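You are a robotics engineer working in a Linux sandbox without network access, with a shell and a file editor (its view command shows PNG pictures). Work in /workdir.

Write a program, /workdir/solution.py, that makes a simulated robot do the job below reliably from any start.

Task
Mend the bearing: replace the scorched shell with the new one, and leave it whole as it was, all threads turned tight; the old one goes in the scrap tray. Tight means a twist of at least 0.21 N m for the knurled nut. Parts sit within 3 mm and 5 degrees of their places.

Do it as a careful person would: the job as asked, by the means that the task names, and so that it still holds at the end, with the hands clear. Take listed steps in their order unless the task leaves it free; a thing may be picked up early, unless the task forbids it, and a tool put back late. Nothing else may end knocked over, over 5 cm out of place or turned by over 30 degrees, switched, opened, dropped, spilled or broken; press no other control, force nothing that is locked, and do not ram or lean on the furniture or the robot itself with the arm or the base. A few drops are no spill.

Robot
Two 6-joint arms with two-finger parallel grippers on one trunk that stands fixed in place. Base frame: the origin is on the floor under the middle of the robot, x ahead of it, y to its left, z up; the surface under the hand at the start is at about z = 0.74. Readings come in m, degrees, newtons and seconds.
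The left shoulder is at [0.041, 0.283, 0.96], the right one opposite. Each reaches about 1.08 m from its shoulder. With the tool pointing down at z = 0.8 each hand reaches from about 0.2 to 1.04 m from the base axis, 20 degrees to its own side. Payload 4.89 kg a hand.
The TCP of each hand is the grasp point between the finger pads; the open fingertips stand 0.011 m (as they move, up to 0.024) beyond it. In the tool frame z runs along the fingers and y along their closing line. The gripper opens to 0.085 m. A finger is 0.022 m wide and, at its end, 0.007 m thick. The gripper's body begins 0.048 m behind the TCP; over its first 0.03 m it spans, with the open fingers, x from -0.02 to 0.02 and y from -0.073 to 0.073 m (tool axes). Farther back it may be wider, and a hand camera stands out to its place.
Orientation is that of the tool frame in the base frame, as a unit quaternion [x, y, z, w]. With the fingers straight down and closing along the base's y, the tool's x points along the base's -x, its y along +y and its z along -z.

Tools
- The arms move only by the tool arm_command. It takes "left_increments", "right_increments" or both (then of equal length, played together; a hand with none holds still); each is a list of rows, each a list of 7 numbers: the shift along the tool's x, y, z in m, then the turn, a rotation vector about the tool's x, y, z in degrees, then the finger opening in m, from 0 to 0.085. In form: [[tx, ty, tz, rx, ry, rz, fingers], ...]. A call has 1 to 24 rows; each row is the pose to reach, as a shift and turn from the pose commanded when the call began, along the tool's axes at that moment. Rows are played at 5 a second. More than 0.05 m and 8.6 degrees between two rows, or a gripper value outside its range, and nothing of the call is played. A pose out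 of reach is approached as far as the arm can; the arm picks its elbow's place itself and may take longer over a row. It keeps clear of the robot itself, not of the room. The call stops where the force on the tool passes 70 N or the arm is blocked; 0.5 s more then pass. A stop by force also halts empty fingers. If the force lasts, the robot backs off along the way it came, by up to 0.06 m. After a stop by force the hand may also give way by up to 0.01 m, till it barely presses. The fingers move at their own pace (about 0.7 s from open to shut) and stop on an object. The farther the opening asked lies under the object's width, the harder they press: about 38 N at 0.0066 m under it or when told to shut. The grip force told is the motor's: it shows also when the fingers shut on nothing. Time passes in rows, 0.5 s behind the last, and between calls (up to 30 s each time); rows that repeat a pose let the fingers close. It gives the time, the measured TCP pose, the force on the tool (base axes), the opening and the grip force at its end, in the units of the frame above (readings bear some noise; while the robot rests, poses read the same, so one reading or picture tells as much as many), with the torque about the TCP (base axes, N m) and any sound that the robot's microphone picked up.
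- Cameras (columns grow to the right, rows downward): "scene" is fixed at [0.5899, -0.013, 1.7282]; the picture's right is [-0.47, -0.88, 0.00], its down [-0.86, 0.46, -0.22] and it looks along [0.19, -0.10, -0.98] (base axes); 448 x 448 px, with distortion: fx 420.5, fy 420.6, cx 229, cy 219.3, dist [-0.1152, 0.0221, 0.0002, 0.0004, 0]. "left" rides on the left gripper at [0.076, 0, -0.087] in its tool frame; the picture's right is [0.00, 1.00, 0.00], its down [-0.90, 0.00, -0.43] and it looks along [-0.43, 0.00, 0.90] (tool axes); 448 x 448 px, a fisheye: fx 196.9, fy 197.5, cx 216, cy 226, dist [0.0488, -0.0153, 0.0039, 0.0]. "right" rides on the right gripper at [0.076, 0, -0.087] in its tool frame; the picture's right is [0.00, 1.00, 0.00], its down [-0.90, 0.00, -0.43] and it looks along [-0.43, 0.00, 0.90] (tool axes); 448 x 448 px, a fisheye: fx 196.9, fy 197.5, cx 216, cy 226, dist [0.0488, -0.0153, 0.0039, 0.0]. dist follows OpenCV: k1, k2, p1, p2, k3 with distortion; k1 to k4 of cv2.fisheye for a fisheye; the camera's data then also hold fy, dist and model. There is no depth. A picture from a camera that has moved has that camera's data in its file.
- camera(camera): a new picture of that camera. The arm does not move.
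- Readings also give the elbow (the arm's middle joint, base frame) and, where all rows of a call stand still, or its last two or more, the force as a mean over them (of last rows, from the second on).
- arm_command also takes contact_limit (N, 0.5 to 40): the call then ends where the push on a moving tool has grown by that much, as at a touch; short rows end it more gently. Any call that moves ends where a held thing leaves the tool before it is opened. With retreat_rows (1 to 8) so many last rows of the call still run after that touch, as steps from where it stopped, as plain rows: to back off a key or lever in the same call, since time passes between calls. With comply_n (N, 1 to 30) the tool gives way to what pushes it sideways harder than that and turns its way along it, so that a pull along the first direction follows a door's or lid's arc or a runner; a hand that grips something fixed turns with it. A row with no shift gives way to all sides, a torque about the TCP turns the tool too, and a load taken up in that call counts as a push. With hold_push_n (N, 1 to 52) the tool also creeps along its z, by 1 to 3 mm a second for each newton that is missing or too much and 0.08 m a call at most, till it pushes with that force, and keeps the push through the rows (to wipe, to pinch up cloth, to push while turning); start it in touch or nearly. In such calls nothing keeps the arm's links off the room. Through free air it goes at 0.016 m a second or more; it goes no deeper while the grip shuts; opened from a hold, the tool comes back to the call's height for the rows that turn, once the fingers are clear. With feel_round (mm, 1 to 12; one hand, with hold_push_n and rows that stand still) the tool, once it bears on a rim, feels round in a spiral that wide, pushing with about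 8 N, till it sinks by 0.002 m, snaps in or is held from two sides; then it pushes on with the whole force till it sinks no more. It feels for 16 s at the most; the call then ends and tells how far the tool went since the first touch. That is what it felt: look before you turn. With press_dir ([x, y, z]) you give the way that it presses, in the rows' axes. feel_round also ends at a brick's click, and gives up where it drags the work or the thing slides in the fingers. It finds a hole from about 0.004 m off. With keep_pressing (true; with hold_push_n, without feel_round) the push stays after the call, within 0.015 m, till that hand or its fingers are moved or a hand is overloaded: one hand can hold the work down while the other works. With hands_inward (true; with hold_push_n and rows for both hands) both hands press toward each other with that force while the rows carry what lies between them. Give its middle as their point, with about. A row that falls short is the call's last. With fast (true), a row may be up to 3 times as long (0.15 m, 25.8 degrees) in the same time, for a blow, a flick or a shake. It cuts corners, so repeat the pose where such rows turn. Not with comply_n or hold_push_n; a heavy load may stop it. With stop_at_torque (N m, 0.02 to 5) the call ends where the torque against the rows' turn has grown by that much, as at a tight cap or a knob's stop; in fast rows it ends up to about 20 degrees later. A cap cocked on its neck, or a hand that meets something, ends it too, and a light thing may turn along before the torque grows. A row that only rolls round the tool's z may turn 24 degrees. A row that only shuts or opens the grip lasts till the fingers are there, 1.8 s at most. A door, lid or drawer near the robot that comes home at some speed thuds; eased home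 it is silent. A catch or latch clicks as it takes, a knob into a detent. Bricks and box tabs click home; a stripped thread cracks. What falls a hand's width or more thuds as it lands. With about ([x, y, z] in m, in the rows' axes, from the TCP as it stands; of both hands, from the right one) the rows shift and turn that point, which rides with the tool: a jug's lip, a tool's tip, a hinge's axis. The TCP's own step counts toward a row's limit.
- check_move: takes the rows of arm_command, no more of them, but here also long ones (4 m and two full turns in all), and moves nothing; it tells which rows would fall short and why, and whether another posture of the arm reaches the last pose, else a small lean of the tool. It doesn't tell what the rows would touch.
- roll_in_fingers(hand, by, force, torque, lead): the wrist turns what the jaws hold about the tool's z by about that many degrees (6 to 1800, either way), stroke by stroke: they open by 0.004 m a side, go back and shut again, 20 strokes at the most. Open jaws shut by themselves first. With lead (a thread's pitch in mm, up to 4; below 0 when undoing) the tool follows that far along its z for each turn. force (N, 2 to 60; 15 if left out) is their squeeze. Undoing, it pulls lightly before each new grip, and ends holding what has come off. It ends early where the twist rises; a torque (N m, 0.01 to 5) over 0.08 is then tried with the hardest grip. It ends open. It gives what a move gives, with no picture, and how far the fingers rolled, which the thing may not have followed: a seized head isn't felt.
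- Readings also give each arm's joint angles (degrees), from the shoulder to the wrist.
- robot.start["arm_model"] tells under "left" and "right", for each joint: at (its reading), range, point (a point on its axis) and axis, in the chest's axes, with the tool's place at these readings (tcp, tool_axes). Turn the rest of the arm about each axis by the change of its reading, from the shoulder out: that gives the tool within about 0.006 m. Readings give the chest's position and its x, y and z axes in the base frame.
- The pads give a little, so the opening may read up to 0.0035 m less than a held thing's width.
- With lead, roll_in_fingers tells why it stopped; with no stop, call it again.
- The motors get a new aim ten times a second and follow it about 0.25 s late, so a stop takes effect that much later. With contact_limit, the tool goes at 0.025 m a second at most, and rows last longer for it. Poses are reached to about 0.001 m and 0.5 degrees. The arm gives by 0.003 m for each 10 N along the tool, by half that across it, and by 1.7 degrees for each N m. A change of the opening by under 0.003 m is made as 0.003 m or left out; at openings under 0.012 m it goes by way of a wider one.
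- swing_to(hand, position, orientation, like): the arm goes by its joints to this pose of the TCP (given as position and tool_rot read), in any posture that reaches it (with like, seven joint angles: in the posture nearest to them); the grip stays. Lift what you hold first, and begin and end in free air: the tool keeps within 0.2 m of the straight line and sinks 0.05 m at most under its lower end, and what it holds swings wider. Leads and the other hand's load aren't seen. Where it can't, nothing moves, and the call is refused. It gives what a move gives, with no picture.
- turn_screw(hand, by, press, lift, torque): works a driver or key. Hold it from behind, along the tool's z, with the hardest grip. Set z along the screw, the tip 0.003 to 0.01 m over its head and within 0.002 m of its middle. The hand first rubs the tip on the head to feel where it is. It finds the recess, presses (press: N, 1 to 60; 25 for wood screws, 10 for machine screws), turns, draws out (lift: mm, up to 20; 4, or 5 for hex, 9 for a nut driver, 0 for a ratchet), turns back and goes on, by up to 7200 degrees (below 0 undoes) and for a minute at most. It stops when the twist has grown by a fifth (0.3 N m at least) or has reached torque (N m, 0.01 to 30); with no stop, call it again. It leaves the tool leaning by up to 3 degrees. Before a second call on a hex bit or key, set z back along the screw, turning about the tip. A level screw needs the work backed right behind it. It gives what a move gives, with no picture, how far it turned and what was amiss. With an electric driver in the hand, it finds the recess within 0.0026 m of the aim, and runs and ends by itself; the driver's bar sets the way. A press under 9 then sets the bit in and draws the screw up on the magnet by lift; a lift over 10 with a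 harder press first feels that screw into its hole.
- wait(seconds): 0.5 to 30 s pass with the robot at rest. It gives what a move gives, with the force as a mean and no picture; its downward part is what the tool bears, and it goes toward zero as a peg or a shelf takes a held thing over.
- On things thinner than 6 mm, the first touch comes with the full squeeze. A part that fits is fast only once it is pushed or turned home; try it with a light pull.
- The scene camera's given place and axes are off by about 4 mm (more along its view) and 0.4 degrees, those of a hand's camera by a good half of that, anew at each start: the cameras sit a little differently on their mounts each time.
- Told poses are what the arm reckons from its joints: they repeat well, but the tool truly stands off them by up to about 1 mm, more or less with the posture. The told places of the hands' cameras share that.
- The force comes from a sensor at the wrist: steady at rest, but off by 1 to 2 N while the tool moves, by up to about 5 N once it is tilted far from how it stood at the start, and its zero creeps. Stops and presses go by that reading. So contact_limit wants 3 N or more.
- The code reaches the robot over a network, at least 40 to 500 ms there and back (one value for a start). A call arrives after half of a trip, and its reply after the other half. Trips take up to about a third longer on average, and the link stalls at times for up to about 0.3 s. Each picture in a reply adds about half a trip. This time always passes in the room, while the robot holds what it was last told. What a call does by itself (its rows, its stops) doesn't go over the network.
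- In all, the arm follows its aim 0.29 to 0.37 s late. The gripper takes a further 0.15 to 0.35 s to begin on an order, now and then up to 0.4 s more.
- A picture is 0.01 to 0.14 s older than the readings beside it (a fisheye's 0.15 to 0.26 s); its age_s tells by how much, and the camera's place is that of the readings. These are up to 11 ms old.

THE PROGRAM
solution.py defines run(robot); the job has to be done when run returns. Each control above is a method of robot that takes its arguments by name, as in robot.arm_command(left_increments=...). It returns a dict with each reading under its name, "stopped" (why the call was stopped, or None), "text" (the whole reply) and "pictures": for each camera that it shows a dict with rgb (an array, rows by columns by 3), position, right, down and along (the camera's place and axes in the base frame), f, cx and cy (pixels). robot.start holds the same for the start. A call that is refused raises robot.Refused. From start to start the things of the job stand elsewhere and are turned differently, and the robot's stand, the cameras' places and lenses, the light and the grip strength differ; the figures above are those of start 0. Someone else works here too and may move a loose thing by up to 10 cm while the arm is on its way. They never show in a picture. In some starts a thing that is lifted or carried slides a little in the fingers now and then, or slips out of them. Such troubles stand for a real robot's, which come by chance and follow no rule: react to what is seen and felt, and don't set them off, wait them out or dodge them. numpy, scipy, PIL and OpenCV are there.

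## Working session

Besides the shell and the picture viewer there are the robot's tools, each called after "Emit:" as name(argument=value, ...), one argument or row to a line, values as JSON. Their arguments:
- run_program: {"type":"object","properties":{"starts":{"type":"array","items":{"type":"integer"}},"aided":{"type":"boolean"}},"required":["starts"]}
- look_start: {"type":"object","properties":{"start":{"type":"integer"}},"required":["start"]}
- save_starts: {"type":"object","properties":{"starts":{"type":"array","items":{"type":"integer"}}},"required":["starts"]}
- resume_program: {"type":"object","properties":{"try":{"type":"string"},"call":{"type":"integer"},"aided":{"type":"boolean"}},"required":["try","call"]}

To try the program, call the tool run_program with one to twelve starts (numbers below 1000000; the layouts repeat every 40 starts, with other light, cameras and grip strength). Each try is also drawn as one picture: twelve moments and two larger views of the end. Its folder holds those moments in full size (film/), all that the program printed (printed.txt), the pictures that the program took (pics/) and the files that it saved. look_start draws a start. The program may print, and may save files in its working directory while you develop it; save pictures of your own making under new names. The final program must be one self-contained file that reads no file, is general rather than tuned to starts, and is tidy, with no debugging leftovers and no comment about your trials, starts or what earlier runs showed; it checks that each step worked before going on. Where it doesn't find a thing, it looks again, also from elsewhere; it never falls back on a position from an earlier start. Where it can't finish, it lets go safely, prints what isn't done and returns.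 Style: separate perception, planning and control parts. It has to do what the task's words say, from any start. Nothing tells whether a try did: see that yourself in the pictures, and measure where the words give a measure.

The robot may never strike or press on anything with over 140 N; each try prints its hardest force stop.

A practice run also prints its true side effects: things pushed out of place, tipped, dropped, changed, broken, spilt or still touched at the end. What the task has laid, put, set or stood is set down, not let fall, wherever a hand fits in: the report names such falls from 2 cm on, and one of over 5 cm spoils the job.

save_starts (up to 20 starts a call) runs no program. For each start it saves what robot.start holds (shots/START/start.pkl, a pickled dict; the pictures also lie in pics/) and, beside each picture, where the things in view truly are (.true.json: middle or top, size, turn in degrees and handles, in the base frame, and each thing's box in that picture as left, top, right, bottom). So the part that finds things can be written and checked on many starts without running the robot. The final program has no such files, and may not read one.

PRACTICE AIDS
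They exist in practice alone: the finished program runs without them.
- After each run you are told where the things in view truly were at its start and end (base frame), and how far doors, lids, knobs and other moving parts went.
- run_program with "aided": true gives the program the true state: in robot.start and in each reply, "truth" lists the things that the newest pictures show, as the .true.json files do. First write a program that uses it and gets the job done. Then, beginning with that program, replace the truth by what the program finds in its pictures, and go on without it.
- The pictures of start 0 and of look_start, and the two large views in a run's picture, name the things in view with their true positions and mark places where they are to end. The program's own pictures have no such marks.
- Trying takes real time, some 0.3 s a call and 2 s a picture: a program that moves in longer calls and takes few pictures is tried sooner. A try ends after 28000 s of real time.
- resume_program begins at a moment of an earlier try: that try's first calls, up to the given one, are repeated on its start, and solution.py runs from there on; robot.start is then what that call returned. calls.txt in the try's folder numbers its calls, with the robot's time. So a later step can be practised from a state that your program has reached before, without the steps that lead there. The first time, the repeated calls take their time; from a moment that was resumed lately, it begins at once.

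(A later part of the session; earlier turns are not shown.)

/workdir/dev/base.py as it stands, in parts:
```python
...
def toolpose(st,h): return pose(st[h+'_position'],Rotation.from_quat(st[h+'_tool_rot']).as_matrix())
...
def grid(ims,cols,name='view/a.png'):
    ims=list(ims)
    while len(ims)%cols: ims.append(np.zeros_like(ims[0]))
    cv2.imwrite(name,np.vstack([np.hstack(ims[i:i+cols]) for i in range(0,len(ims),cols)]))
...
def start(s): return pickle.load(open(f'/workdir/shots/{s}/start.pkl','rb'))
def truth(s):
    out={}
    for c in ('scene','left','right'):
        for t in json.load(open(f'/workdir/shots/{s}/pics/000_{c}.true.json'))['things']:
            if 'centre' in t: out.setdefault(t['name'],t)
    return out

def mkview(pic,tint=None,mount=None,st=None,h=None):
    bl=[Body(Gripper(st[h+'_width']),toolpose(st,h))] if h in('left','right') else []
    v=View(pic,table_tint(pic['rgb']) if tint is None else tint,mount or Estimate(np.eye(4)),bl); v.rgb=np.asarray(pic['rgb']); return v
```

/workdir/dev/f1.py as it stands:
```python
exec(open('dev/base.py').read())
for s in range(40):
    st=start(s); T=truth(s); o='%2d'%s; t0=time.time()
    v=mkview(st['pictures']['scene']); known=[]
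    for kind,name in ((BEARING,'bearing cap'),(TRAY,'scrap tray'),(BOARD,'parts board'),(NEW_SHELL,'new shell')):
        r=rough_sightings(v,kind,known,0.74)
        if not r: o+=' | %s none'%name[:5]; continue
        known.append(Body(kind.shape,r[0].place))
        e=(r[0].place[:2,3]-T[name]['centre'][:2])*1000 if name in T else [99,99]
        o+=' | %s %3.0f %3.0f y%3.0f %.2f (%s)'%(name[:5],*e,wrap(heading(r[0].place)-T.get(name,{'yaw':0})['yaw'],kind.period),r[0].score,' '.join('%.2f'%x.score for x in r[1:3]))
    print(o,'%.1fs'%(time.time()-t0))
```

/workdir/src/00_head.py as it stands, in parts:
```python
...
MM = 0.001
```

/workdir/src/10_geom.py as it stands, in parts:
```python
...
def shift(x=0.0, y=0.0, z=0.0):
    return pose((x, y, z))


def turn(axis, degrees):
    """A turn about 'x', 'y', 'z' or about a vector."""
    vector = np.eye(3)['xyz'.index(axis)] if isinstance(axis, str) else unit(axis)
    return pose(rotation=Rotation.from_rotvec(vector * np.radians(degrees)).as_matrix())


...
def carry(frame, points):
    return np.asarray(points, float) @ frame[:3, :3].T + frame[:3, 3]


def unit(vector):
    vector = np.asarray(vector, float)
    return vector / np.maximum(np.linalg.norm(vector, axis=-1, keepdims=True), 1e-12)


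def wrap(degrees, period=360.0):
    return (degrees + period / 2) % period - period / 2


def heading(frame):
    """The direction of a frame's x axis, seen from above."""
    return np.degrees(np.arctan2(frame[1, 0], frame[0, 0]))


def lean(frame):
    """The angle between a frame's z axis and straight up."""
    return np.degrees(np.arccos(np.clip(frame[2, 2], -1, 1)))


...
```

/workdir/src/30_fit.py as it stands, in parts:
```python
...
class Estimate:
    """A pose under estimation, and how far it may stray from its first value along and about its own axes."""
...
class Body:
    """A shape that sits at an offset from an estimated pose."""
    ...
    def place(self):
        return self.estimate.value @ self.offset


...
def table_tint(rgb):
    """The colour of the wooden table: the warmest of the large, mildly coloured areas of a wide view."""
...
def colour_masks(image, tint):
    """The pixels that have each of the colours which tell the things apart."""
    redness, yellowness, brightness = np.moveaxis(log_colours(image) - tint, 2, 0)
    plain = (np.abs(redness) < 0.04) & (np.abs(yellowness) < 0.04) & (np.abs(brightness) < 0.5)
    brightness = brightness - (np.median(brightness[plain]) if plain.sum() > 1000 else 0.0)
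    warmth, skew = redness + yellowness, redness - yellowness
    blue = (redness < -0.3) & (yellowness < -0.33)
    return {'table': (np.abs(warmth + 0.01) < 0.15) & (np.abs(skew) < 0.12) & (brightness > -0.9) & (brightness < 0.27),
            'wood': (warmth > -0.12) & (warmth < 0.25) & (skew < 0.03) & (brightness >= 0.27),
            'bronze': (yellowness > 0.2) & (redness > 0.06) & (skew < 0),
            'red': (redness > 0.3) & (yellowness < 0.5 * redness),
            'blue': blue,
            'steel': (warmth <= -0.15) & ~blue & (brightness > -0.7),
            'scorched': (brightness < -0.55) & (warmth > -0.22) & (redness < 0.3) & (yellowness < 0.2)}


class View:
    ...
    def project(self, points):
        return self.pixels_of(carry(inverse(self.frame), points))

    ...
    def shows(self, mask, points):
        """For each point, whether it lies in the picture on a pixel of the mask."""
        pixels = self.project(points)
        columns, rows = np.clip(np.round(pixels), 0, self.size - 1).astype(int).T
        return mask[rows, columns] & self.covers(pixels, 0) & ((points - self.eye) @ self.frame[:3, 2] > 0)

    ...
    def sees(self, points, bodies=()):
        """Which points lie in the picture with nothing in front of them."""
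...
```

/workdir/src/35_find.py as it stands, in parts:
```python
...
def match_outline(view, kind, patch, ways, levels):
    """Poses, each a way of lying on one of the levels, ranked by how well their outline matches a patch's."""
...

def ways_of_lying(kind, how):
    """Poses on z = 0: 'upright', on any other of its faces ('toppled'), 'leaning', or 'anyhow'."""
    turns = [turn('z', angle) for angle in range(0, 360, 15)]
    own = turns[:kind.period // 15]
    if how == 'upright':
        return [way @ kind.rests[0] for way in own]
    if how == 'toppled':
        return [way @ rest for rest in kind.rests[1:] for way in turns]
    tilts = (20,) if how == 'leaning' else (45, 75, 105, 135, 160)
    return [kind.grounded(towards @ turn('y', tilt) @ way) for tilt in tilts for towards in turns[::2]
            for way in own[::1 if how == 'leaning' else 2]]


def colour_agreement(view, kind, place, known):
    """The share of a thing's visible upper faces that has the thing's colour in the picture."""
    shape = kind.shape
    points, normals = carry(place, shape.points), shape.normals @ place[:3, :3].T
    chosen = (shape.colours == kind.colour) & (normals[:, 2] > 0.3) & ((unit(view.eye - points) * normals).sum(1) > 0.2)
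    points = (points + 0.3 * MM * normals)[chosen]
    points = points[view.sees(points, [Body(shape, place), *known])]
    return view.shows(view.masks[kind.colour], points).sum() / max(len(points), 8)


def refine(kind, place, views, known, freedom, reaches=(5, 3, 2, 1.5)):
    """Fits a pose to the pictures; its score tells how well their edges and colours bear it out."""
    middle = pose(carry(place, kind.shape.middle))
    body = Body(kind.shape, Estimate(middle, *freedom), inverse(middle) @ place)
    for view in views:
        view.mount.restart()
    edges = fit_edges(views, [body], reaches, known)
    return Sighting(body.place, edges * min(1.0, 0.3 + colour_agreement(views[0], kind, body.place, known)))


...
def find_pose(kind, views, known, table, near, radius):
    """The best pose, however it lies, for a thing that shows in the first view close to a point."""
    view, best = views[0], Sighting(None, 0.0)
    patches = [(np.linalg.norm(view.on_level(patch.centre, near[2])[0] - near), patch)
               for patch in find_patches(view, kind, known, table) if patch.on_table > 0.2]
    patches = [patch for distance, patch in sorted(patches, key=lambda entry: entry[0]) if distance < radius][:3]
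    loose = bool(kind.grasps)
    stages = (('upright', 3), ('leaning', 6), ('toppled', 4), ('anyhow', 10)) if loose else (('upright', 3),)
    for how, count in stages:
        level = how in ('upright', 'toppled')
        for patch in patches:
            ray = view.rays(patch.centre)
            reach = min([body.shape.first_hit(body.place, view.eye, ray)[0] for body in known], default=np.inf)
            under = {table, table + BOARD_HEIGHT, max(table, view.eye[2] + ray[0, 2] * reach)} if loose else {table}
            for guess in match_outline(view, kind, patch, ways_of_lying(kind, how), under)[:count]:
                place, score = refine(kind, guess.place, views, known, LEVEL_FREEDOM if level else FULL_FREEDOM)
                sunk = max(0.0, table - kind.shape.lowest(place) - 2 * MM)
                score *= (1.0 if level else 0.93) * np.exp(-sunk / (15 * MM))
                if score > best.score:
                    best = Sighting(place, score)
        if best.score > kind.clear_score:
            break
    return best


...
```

```bash
cd /workdir; python - <<'E'
p='/workdir/src/35_find.py'; s=open(p).read()
old=s[s.index('def colour_agreement'):s.index('def refine')]
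new='''def colour_agreement(view, kind, place, known):
    """The share of a thing's visible upper faces that has their colours in the picture."""
    shape = kind.shape
    normals = shape.normals @ place[:3, :3].T
    points = carry(place, shape.points) + 0.3 * MM * normals
    seen = (normals[:, 2] > 0.3) & ((unit(view.eye - points) * normals).sum(1) > 0.2)
    seen[seen] = view.sees(points[seen], [Body(shape, place), *known])
    groups = [(colour, points[seen & (shape.colours == colour)]) for colour in view.masks]
    return np.mean([view.shows(view.masks[colour], group).sum() / max(len(group), 8) for colour, group in groups
                    if colour == kind.colour or len(group) > 0.2 * seen.sum()])


'''
s=s.replace(old,new); open(p,'w').write(s)
E
python dev/f1.py | cut -c1-50 | awk '{printf "%s;", $0} NR%3==0 {print ""}'; python - <<'E'
exec(open('dev/base.py').read())
ims=[]
for s in (30,26,3,10):
    v=mkview(start(s)['pictures']['scene']); c=v.project(np.array([truth(s)['new shell']['centre']]))[0].astype(int)
    b=np.s_[c[1]-25:c[1]+25,c[0]-25:c[0]+25]
    ims+=[cv2.resize(x,None,fx=6,fy=6,interpolation=0) for x in (v.rgb[b][:,:,::-1],np.dstack([v.masks['bronze'][b],v.masks['table'][b],v.masks['red'][b]]).astype(np.uint8)*255)]
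grid(ims,4)
E
```

```text
 0 | beari   4   2 y  0 1.37 (0.07) | scrap   5   ; 1 | beari  -1   3 y  0 1.36 (0.13 0.08) | scrap  ; 2 | beari  -4   6 y  0 1.35 (0.38) | scrap  99  9;
 3 | beari   5   7 y  0 1.33 () | scrap   6   9 y ; 4 | beari  -2   2 y  0 1.31 () | scrap  -0   3 y ; 5 | beari   2   7 y  0 1.34 () | scrap  99  99 y-;
 6 | beari  11   4 y  0 1.34 (0.07) | scrap  14   ; 7 | beari  -1  10 y  0 1.36 () | scrap   0  11 y ; 8 | beari   2   4 y  0 1.30 (0.44 0.15) | scrap  ;
 9 | beari   3  10 y  0 1.35 (0.08 0.07) | scrap  ;10 | beari   1   1 y  0 1.34 (0.40 0.08) | scrap  ;11 | beari  -2   5 y  0 1.39 (0.10 0.07) | scrap  ;
12 | beari   3   1 y  0 1.33 (0.42) | scrap   6   ;13 | beari   0  -2 y  0 1.38 (0.22 0.11) | scrap  ;14 | beari  -6   3 y  0 1.33 (0.28 0.12) | scrap  ;
15 | beari -10   5 y  0 1.35 (0.08) | scrap  -9   ;16 | beari  -1  -3 y  0 1.37 (0.41) | scrap  -0  -;17 | beari   8  -7 y  0 1.38 (0.05) | scrap   9  -;
18 | beari   5   3 y  0 1.36 (0.12 0.11) | scrap  ;19 | beari   1   9 y  0 1.33 () | scrap   3  11 y ;20 | beari   3  -7 y  0 1.35 (0.19) | scrap   5  -;
21 | beari  -7  -1 y  0 1.35 (0.27 0.09) | scrap  ;22 | beari   0   2 y  0 1.36 () | scrap  -0   3 y ;23 | beari   8   3 y  0 1.29 () | scrap   8   4 y ;
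24 | beari  -2   6 y  0 1.19 () | scrap  -2   4 y ;25 | beari   3   3 y  0 1.34 (0.43 0.15) | scrap  ;26 | beari   6   3 y  0 0.89 (0.19) | scrap   3  -;
27 | beari  18   2 y  0 1.36 (0.50 0.43) | scrap  ;28 | beari  -1   1 y  0 1.19 (0.06) | scrap   3  -;29 | beari   5  11 y  0 1.04 () | scrap   8   8 y ;
30 | beari  -4   5 y  0 1.35 () | scrap  -4   7 y ;31 | beari   4   2 y  0 1.36 () | scrap  99  99 y-;32 | beari  -9  -7 y  0 1.34 (0.19) | scrap  -8  -;
33 | beari  -7  -4 y  0 1.33 (0.43) | scrap  -5  -;34 | beari   7  -1 y  0 1.34 (0.08) | scrap   9   ;35 | beari   0  -2 y  0 1.33 () | scrap  -0  -1 y ;
36 | beari   8   9 y  0 1.36 (0.26 0.10) | scrap  ;37 | beari   8   3 y  0 1.36 (0.25) | scrap   7   ;38 | beari -14   1 y  0 1.35 (0.58 0.39) | scrap -;
39 | beari   2  -3 y  0 1.35 (0.31) | scrap   3  -;
```

View /workdir/view/a.png

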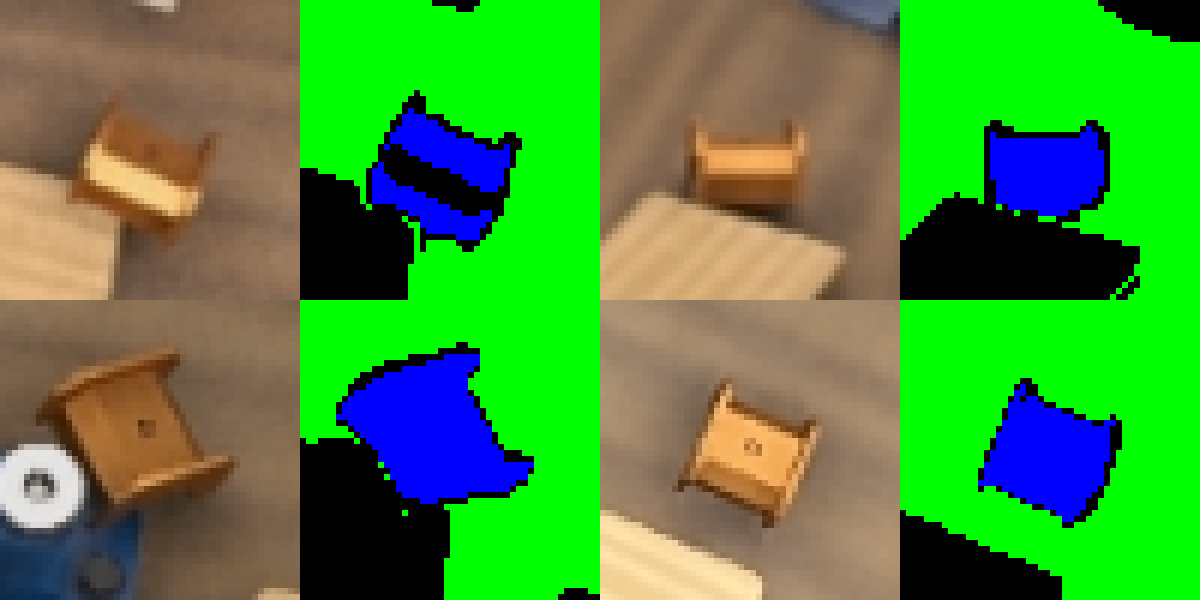

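```bash
cd /workdir; python - <<'E'
p='/workdir/src/30_fit.py'; s=open(p).read()
s=s.replace("""'bronze': (yellowness > 0.2) & (redness > 0.06) & (skew < 0),""","""'bronze': (yellowness > 0.2) & ((redness > 0.06) | (image[..., 0] > 240)) & (skew < 0),""")
open(p,'w').write(s)
p='/workdir/src/35_find.py'; s=open(p).read()
s=s.replace('''def ways_of_lying''','''def varied(kind, guesses, count):
    """The first few guesses that differ from one another by more than a fit can make up for."""
    chosen = []
    for guess in guesses:
        twins = np.array(kind.twins(guess.place))
        if not any(np.linalg.norm(guess.place[:3, 3] - other.place[:3, 3]) < 12 * MM
                   and np.einsum('kij,ij->k', twins[:, :3, :3], other.place[:3, :3]).max() > 2.87 for other in chosen):
            chosen.append(guess)
        if len(chosen) == count:
            break
    return chosen


def ways_of_lying''')
s=s.replace("for guess in match_outline(view, kind, patch, ways_of_lying(kind, how), under)[:count]:","for guess in varied(kind, match_outline(view, kind, patch, ways_of_lying(kind, how), under), count):")
s=s.replace("stages = (('upright', 3), ('leaning', 6), ('toppled', 4), ('anyhow', 10))","stages = (('upright', 5), ('leaning', 12), ('toppled', 8), ('anyhow', 20))")
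open(p,'w').write(s)
E
python dev/f1.py | grep "^30\|^26"; python - <<'E'
import pickle
for r in ('003_start0','004_start0','005_start0','005_start1','006_start0'):
    L=pickle.load(open(f'runs/{r}/log.pkl','rb')); print(r,len(L),[l.get('tag') if isinstance(l,dict) else type(l) for l in L], L[0].keys() if isinstance(L[0],dict) else [type(x) for x in L[0]])
E
```

```text
26 | beari   6   3 y  0 0.89 (0.19) | scrap   3  -2 y  0 1.41 () | parts   7  -8 y -2 1.09 () | new s   4  -4 y -2 0.55 () 0.1s
30 | beari  -4   5 y  0 1.35 () | scrap  -4   7 y  0 1.40 () | parts  -4   5 y  6 1.14 () | new s  -6   4 y  4 0.61 () 0.1s
003_start0 13 [None, None, None, None, None, None, None, None, None, None, None, None, None] dict_keys(['stopped', 'text', 'taken', 'truth', 'pictures'])
004_start0 15 ['w0.085', 'w0.060', 'w0.045', 'w0.035', 'w0.028', 'w0.000', 'above', 'at', 'gripped', 'rolled', 'rolled', 'rolled', 'rolled', 'rolled', 'rolled'] dict_keys(['tag', 'pic', 'truth', 'st'])
005_start0 17 ['stroke', 'stroke', 'off', 'off2', 'nut down', 'nut above', 'stroke', 'stroke', 'off', 'off2', 'nut down', 'nut above', 'nonuts', 'nonuts', 'at cap', 'cap gripped', 'cap up'] dict_keys(['tag', 'pic', 'truth', 'st'])
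005_start1 17 ['stroke', 'stroke', 'off', 'off2', 'nut down', 'nut above', 'stroke', 'stroke', 'off', 'off2', 'nut down', 'nut above', 'nonuts', 'nonuts', 'at cap', 'cap gripped', 'cap up'] dict_keys(['tag', 'pic', 'truth', 'st'])
006_start0 25 ['at cap', 'cap gripped', 'cap up', 'cap high', 'cap end', 'cap side a', 'r', 'cap side b', 'cap side c', 'cap table', 'cap table', 'old', 'old', 'old', 'old side', 'at old', 'old gripped', 'old up', 'shell a', 'shell b', 'shell c', 'tray', 'bare', 'bare', 'bare side'] dict_keys(['tag', 'pic', 'truth', 'st'])
```

```bash
cd /workdir; cat > dev/f2.py <<'E'
exec(open('dev/base.py').read())
M=pickle.load(open('dev/dims2.pkl','rb'))[1]
mount=Estimate(M); tint=table_tint(start(0)['pictures']['right']['rgb'])
B=shift(0.81135,-0.01058,0.786)@turn('z',-90)
kinds={'new shell':NEW_SHELL,'scorched shell':OLD_SHELL,'bearing cap':CAP,'knurled nut':NUT,'scrap tray':TRAY,'parts board':BOARD}
ims=[]
for r,sel in (('006_start0',None),('007_start0',None),('008_start0',[2,13,14,15])):
  for i,l in enumerate(pickle.load(open(f'runs/{r}/log.pkl','rb'))):
    if sel and i not in sel: continue
    v=mkview(l['pic'],tint,mount,l['st'],'right')
    for t in l['truth']:
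        if t['name'] not in kinds or 'centre' not in t: continue
        c=np.array(t['centre']); k=kinds[t['name']]
        if t['foot_top_z'][0]>0.76 or np.linalg.norm(c-v.eye)>0.26 or not v.sees(c[None])[0]: continue
        if np.linalg.norm(c-toolpose(l['st'],'right')[:3,3])<0.045: continue
        t0=time.time(); known=[Body(HOUSING.shape,B)]
        s=find_pose(k,[v],known,0.74,c,0.02)
        if s.place is None: print(r,i,l['tag'],t['name'],'none'); continue
        m=carry(s.place,k.shape.middle)
        print(r[:3],i,l['tag'],'|',t['name'],'d%.2f'%np.linalg.norm(c-v.eye),'score %.2f'%s.score,'col %.2f'%colour_agreement(v,k,s.place,known),'err',np.round((m-c)*1000,1),'yaw %.0f'%wrap(heading(s.place)-t['yaw'],k.period),'lean %.0f/%d'%(lean(s.place),t['tilt']),'%.1fs'%(time.time()-t0))
E
time python dev/f2.py
```

```text
006 0 at cap | knurled nut d0.22 score 0.81 col 1.00 err [ 1.2 -1.1  0.5] yaw 7 lean 0/0 0.1s
006 0 at cap | knurled nut d0.21 score 0.85 col 1.00 err [ 1.8 -0.5  0.5] yaw -6 lean 0/0 0.1s
006 1 cap gripped | knurled nut d0.22 score 0.81 col 1.00 err [ 1.3 -1.3  0.5] yaw -7 lean 0/0 0.1s
006 1 cap gripped | knurled nut d0.21 score 0.88 col 1.00 err [ 2.  -0.7  0.5] yaw 0 lean 0/0 0.0s
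006 9 cap table | new shell d0.24 score 0.52 col 0.97 err [3.1 1.  1.9] yaw 15 lean 38/20 1.1s
006 9 cap table | bearing cap d0.19 score 0.86 col 0.97 err [ 0.9 -0.5  0.5] yaw -0 lean 0/0 0.1s
006 9 cap table | knurled nut d0.21 score 0.86 col 1.00 err [ 0.5 -1.1  0.5] yaw -5 lean 0/0 0.1s
006 9 cap table | knurled nut d0.24 score 0.83 col 1.00 err [ 1.2 -0.4  0.5] yaw -6 lean 0/0 0.1s
006 10 cap table | new shell d0.21 score 0.78 col 0.96 err [ 2.9 -0.3 -1.3] yaw 0 lean 23/20 0.4s
006 10 cap table | bearing cap d0.20 score 0.82 col 0.99 err [ 1.2 -0.7  0.5] yaw -0 lean 0/0 0.2s
006 10 cap table | knurled nut d0.26 score 0.84 col 1.00 err [ 0.8 -1.5  0.5] yaw 3 lean 0/0 0.1s
006 10 cap table | parts board d0.26 score 0.45 col 0.79 err [ 3.7  3.7 -0. ] yaw -2 lean 0/0 0.1s
006 11 old | knurled nut d0.25 score 0.90 col 1.00 err [ 1.6 -1.1  0.5] yaw 4 lean 0/0 0.1s
006 11 old | knurled nut d0.25 score 0.90 col 1.00 err [ 2.3 -0.6  0.5] yaw 0 lean 0/0 0.1s
006 11 old | parts board d0.26 score 0.56 col 0.82 err [ 3.9  4.2 -0. ] yaw -0 lean 0/0 0.1s
006 12 old | knurled nut d0.23 score 0.87 col 1.00 err [ 1.5 -1.   0.5] yaw -2 lean 0/0 0.1s
006 12 old | knurled nut d0.22 score 0.84 col 1.00 err [ 2.  -0.5  0.5] yaw 2 lean 0/0 0.1s
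006 13 old | knurled nut d0.24 score 0.84 col 1.00 err [ 1.4 -1.2  0.5] yaw -4 lean 0/0 0.1s
006 13 old | knurled nut d0.22 score 0.86 col 1.00 err [ 2.  -0.5  0.5] yaw 2 lean 0/0 0.1s
006 14 old side | knurled nut d0.18 score 0.51 col 0.82 err [0.8 0.  2.9] yaw 5 lean 7/0 0.8s
006 14 old side | knurled nut d0.14 score 0.52 col 0.85 err [-0.4  3.   7.6] yaw 0 lean 6/0 0.9s
006 14 old side | scrap tray d0.25 score 0.35 col 0.98 err [ 8.6 -6.4 -0. ] yaw -89 lean 0/0 0.1s
006 15 at old | knurled nut d0.23 score 0.81 col 1.00 err [ 1.3 -1.   0.5] yaw -5 lean 0/0 0.1s
006 15 at old | knurled nut d0.20 score 0.82 col 1.00 err [ 1.8 -0.4  0.5] yaw 6 lean 0/0 0.1s
006 15 at old | scrap tray d0.26 score 0.63 col 0.99 err [ 1.1 -0.7  0. ] yaw 0 lean 0/0 0.1s
006 16 old gripped | knurled nut d0.23 score 0.83 col 1.00 err [ 1.1 -1.   0.5] yaw -3 lean 0/0 0.1s
006 16 old gripped | knurled nut d0.20 score 0.81 col 1.00 err [ 1.7 -0.4  0.5] yaw 4 lean 0/0 0.1s
006 16 old gripped | scrap tray d0.26 score 0.64 col 0.99 err [ 1.  -0.6  0. ] yaw 0 lean 0/0 0.1s
006 17 old up | knurled nut d0.25 score 0.83 col 1.00 err [ 1.7 -0.6  0.5] yaw 4 lean 0/0 0.1s
006 21 tray | scrap tray d0.17 score 0.53 col 1.00 err [ 0.9 -0.8  0. ] yaw 0 lean 0/0 0.1s
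006 22 bare | knurled nut d0.25 score 0.86 col 1.00 err [ 1.2 -0.7  0.5] yaw -3 lean 0/0 0.1s
006 22 bare | knurled nut d0.23 score 0.85 col 1.00 err [1.9 0.  0.5] yaw -3 lean 0/0 0.1s
006 23 bare | knurled nut d0.24 score 0.88 col 1.00 err [ 1.  -1.2  0.5] yaw 3 lean 0/0 0.1s
006 23 bare | knurled nut d0.24 score 0.88 col 1.00 err [ 1.7 -0.6  0.5] yaw 3 lean 0/0 0.1s
006 23 bare | parts board d0.25 score 0.50 col 0.86 err [ 3.9  6.2 -0. ] yaw -2 lean 0/0 0.1s
006 24 bare side | knurled nut d0.18 score 0.57 col 0.82 err [0.  1.  4.3] yaw -1 lean 8/0 0.8s
006 24 bare side | knurled nut d0.14 score 0.67 col 1.00 err [ 1.6 -0.   0.5] yaw -1 lean 0/0 0.8s
006 24 bare side | scrap tray d0.25 score 0.32 col 0.98 err [ 8.4 -0.9  0. ] yaw -13 lean 0/0 0.1s
007 0 at cap | knurled nut d0.22 score 0.83 col 1.00 err [ 1.  -1.4  0.5] yaw 7 lean 0/0 0.0s
007 0 at cap | knurled nut d0.21 score 0.88 col 1.00 err [ 1.7 -0.8  0.5] yaw -2 lean 0/0 0.0s
007 1 cap gripped | knurled nut d0.22 score 0.82 col 1.00 err [ 1.  -1.4  0.5] yaw -6 lean 0/0 0.1s
007 1 cap gripped | knurled nut d0.21 score 0.88 col 1.00 err [ 1.6 -0.8  0.5] yaw -3 lean 0/0 0.0s
007 4 cap table | bearing cap d0.24 score 0.89 col 0.97 err [ 0.8 -1.1  0.5] yaw 0 lean 0/0 0.1s
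007 5 old | knurled nut d0.25 score 0.89 col 1.00 err [ 1.  -1.1  0.5] yaw 3 lean 0/0 0.1s
007 5 old | knurled nut d0.24 score 0.91 col 1.00 err [ 1.6 -0.4  0.5] yaw -7 lean 0/0 0.1s
007 5 old | parts board d0.26 score 0.50 col 0.85 err [ 3.6  5.6 -0. ] yaw -1 lean 0/0 0.1s
007 6 at old | knurled nut d0.21 score 0.78 col 1.00 err [ 0.9 -1.4  0.5] yaw -1 lean 0/0 0.1s
007 6 at old | knurled nut d0.20 score 0.88 col 1.00 err [ 1.6 -0.6  0.5] yaw -5 lean 0/0 0.1s
007 7 old gripped | knurled nut d0.21 score 0.79 col 1.00 err [ 1.2 -1.5  0.5] yaw 7 lean 0/0 0.0s
007 7 old gripped | knurled nut d0.20 score 0.83 col 1.00 err [ 2.  -0.7  0.5] yaw -3 lean 0/0 0.0s
007 8 old up | knurled nut d0.26 score 0.91 col 1.00 err [ 1.8 -0.5  0.5] yaw -0 lean 0/0 0.1s
007 10 old table | knurled nut d0.25 score 0.85 col 1.00 err [1.2 0.  0.5] yaw -1 lean 0/0 0.1s
007 10 old table | scorched shell d0.19 score 0.79 col 0.79 err [ 0.8 -1.  -0.8] yaw -0 lean 0/0 0.1s
007 11 bare | knurled nut d0.25 score 0.84 col 1.00 err [ 1.6 -0.8  0.5] yaw -2 lean 0/0 0.1s
007 11 bare | knurled nut d0.23 score 0.87 col 1.00 err [ 2.4 -0.1  0.5] yaw 1 lean 0/0 0.1s
007_start0 11 bare scorched shell none
007 12 bare | knurled nut d0.24 score 0.88 col 1.00 err [ 0.9 -1.2  0.5] yaw 7 lean 0/0 0.1s
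007 12 bare | knurled nut d0.24 score 0.89 col 1.00 err [ 1.6 -0.6  0.5] yaw -1 lean 0/0 0.1s
007 12 bare | parts board d0.25 score 0.51 col 0.87 err [ 4.  6. -0.] yaw -1 lean 0/0 0.1s
007 13 bare side | knurled nut d0.18 score 0.53 col 0.85 err [ 1.  -1.3  1.5] yaw -2 lean 6/0 0.8s
007 13 bare side | knurled nut d0.14 score 0.60 col 1.00 err [ 3.5 -2.8 -3. ] yaw 7 lean 4/0 0.9s
007_start0 13 bare side scorched shell none
007 13 bare side | scrap tray d0.25 score 0.34 col 0.98 err [9.3 1.  0. ] yaw -13 lean 0/0 0.1s
008 2 shell in | knurled nut d0.26 score 0.90 col 1.00 err [ 1.6 -0.6  0.5] yaw 5 lean 0/0 0.1s
008 14 held nut | knurled nut d0.24 score 0.87 col 1.00 err [ 0.6 -1.   0.5] yaw 5 lean 0/0 0.1s
008 15 nut over | knurled nut d0.23 score 0.88 col 1.00 err [ 0.9 -1.   0.5] yaw -5 lean 0/0 0.1s
real	0m15.367s
user	0m15.399s
sys	0m0.180s
```

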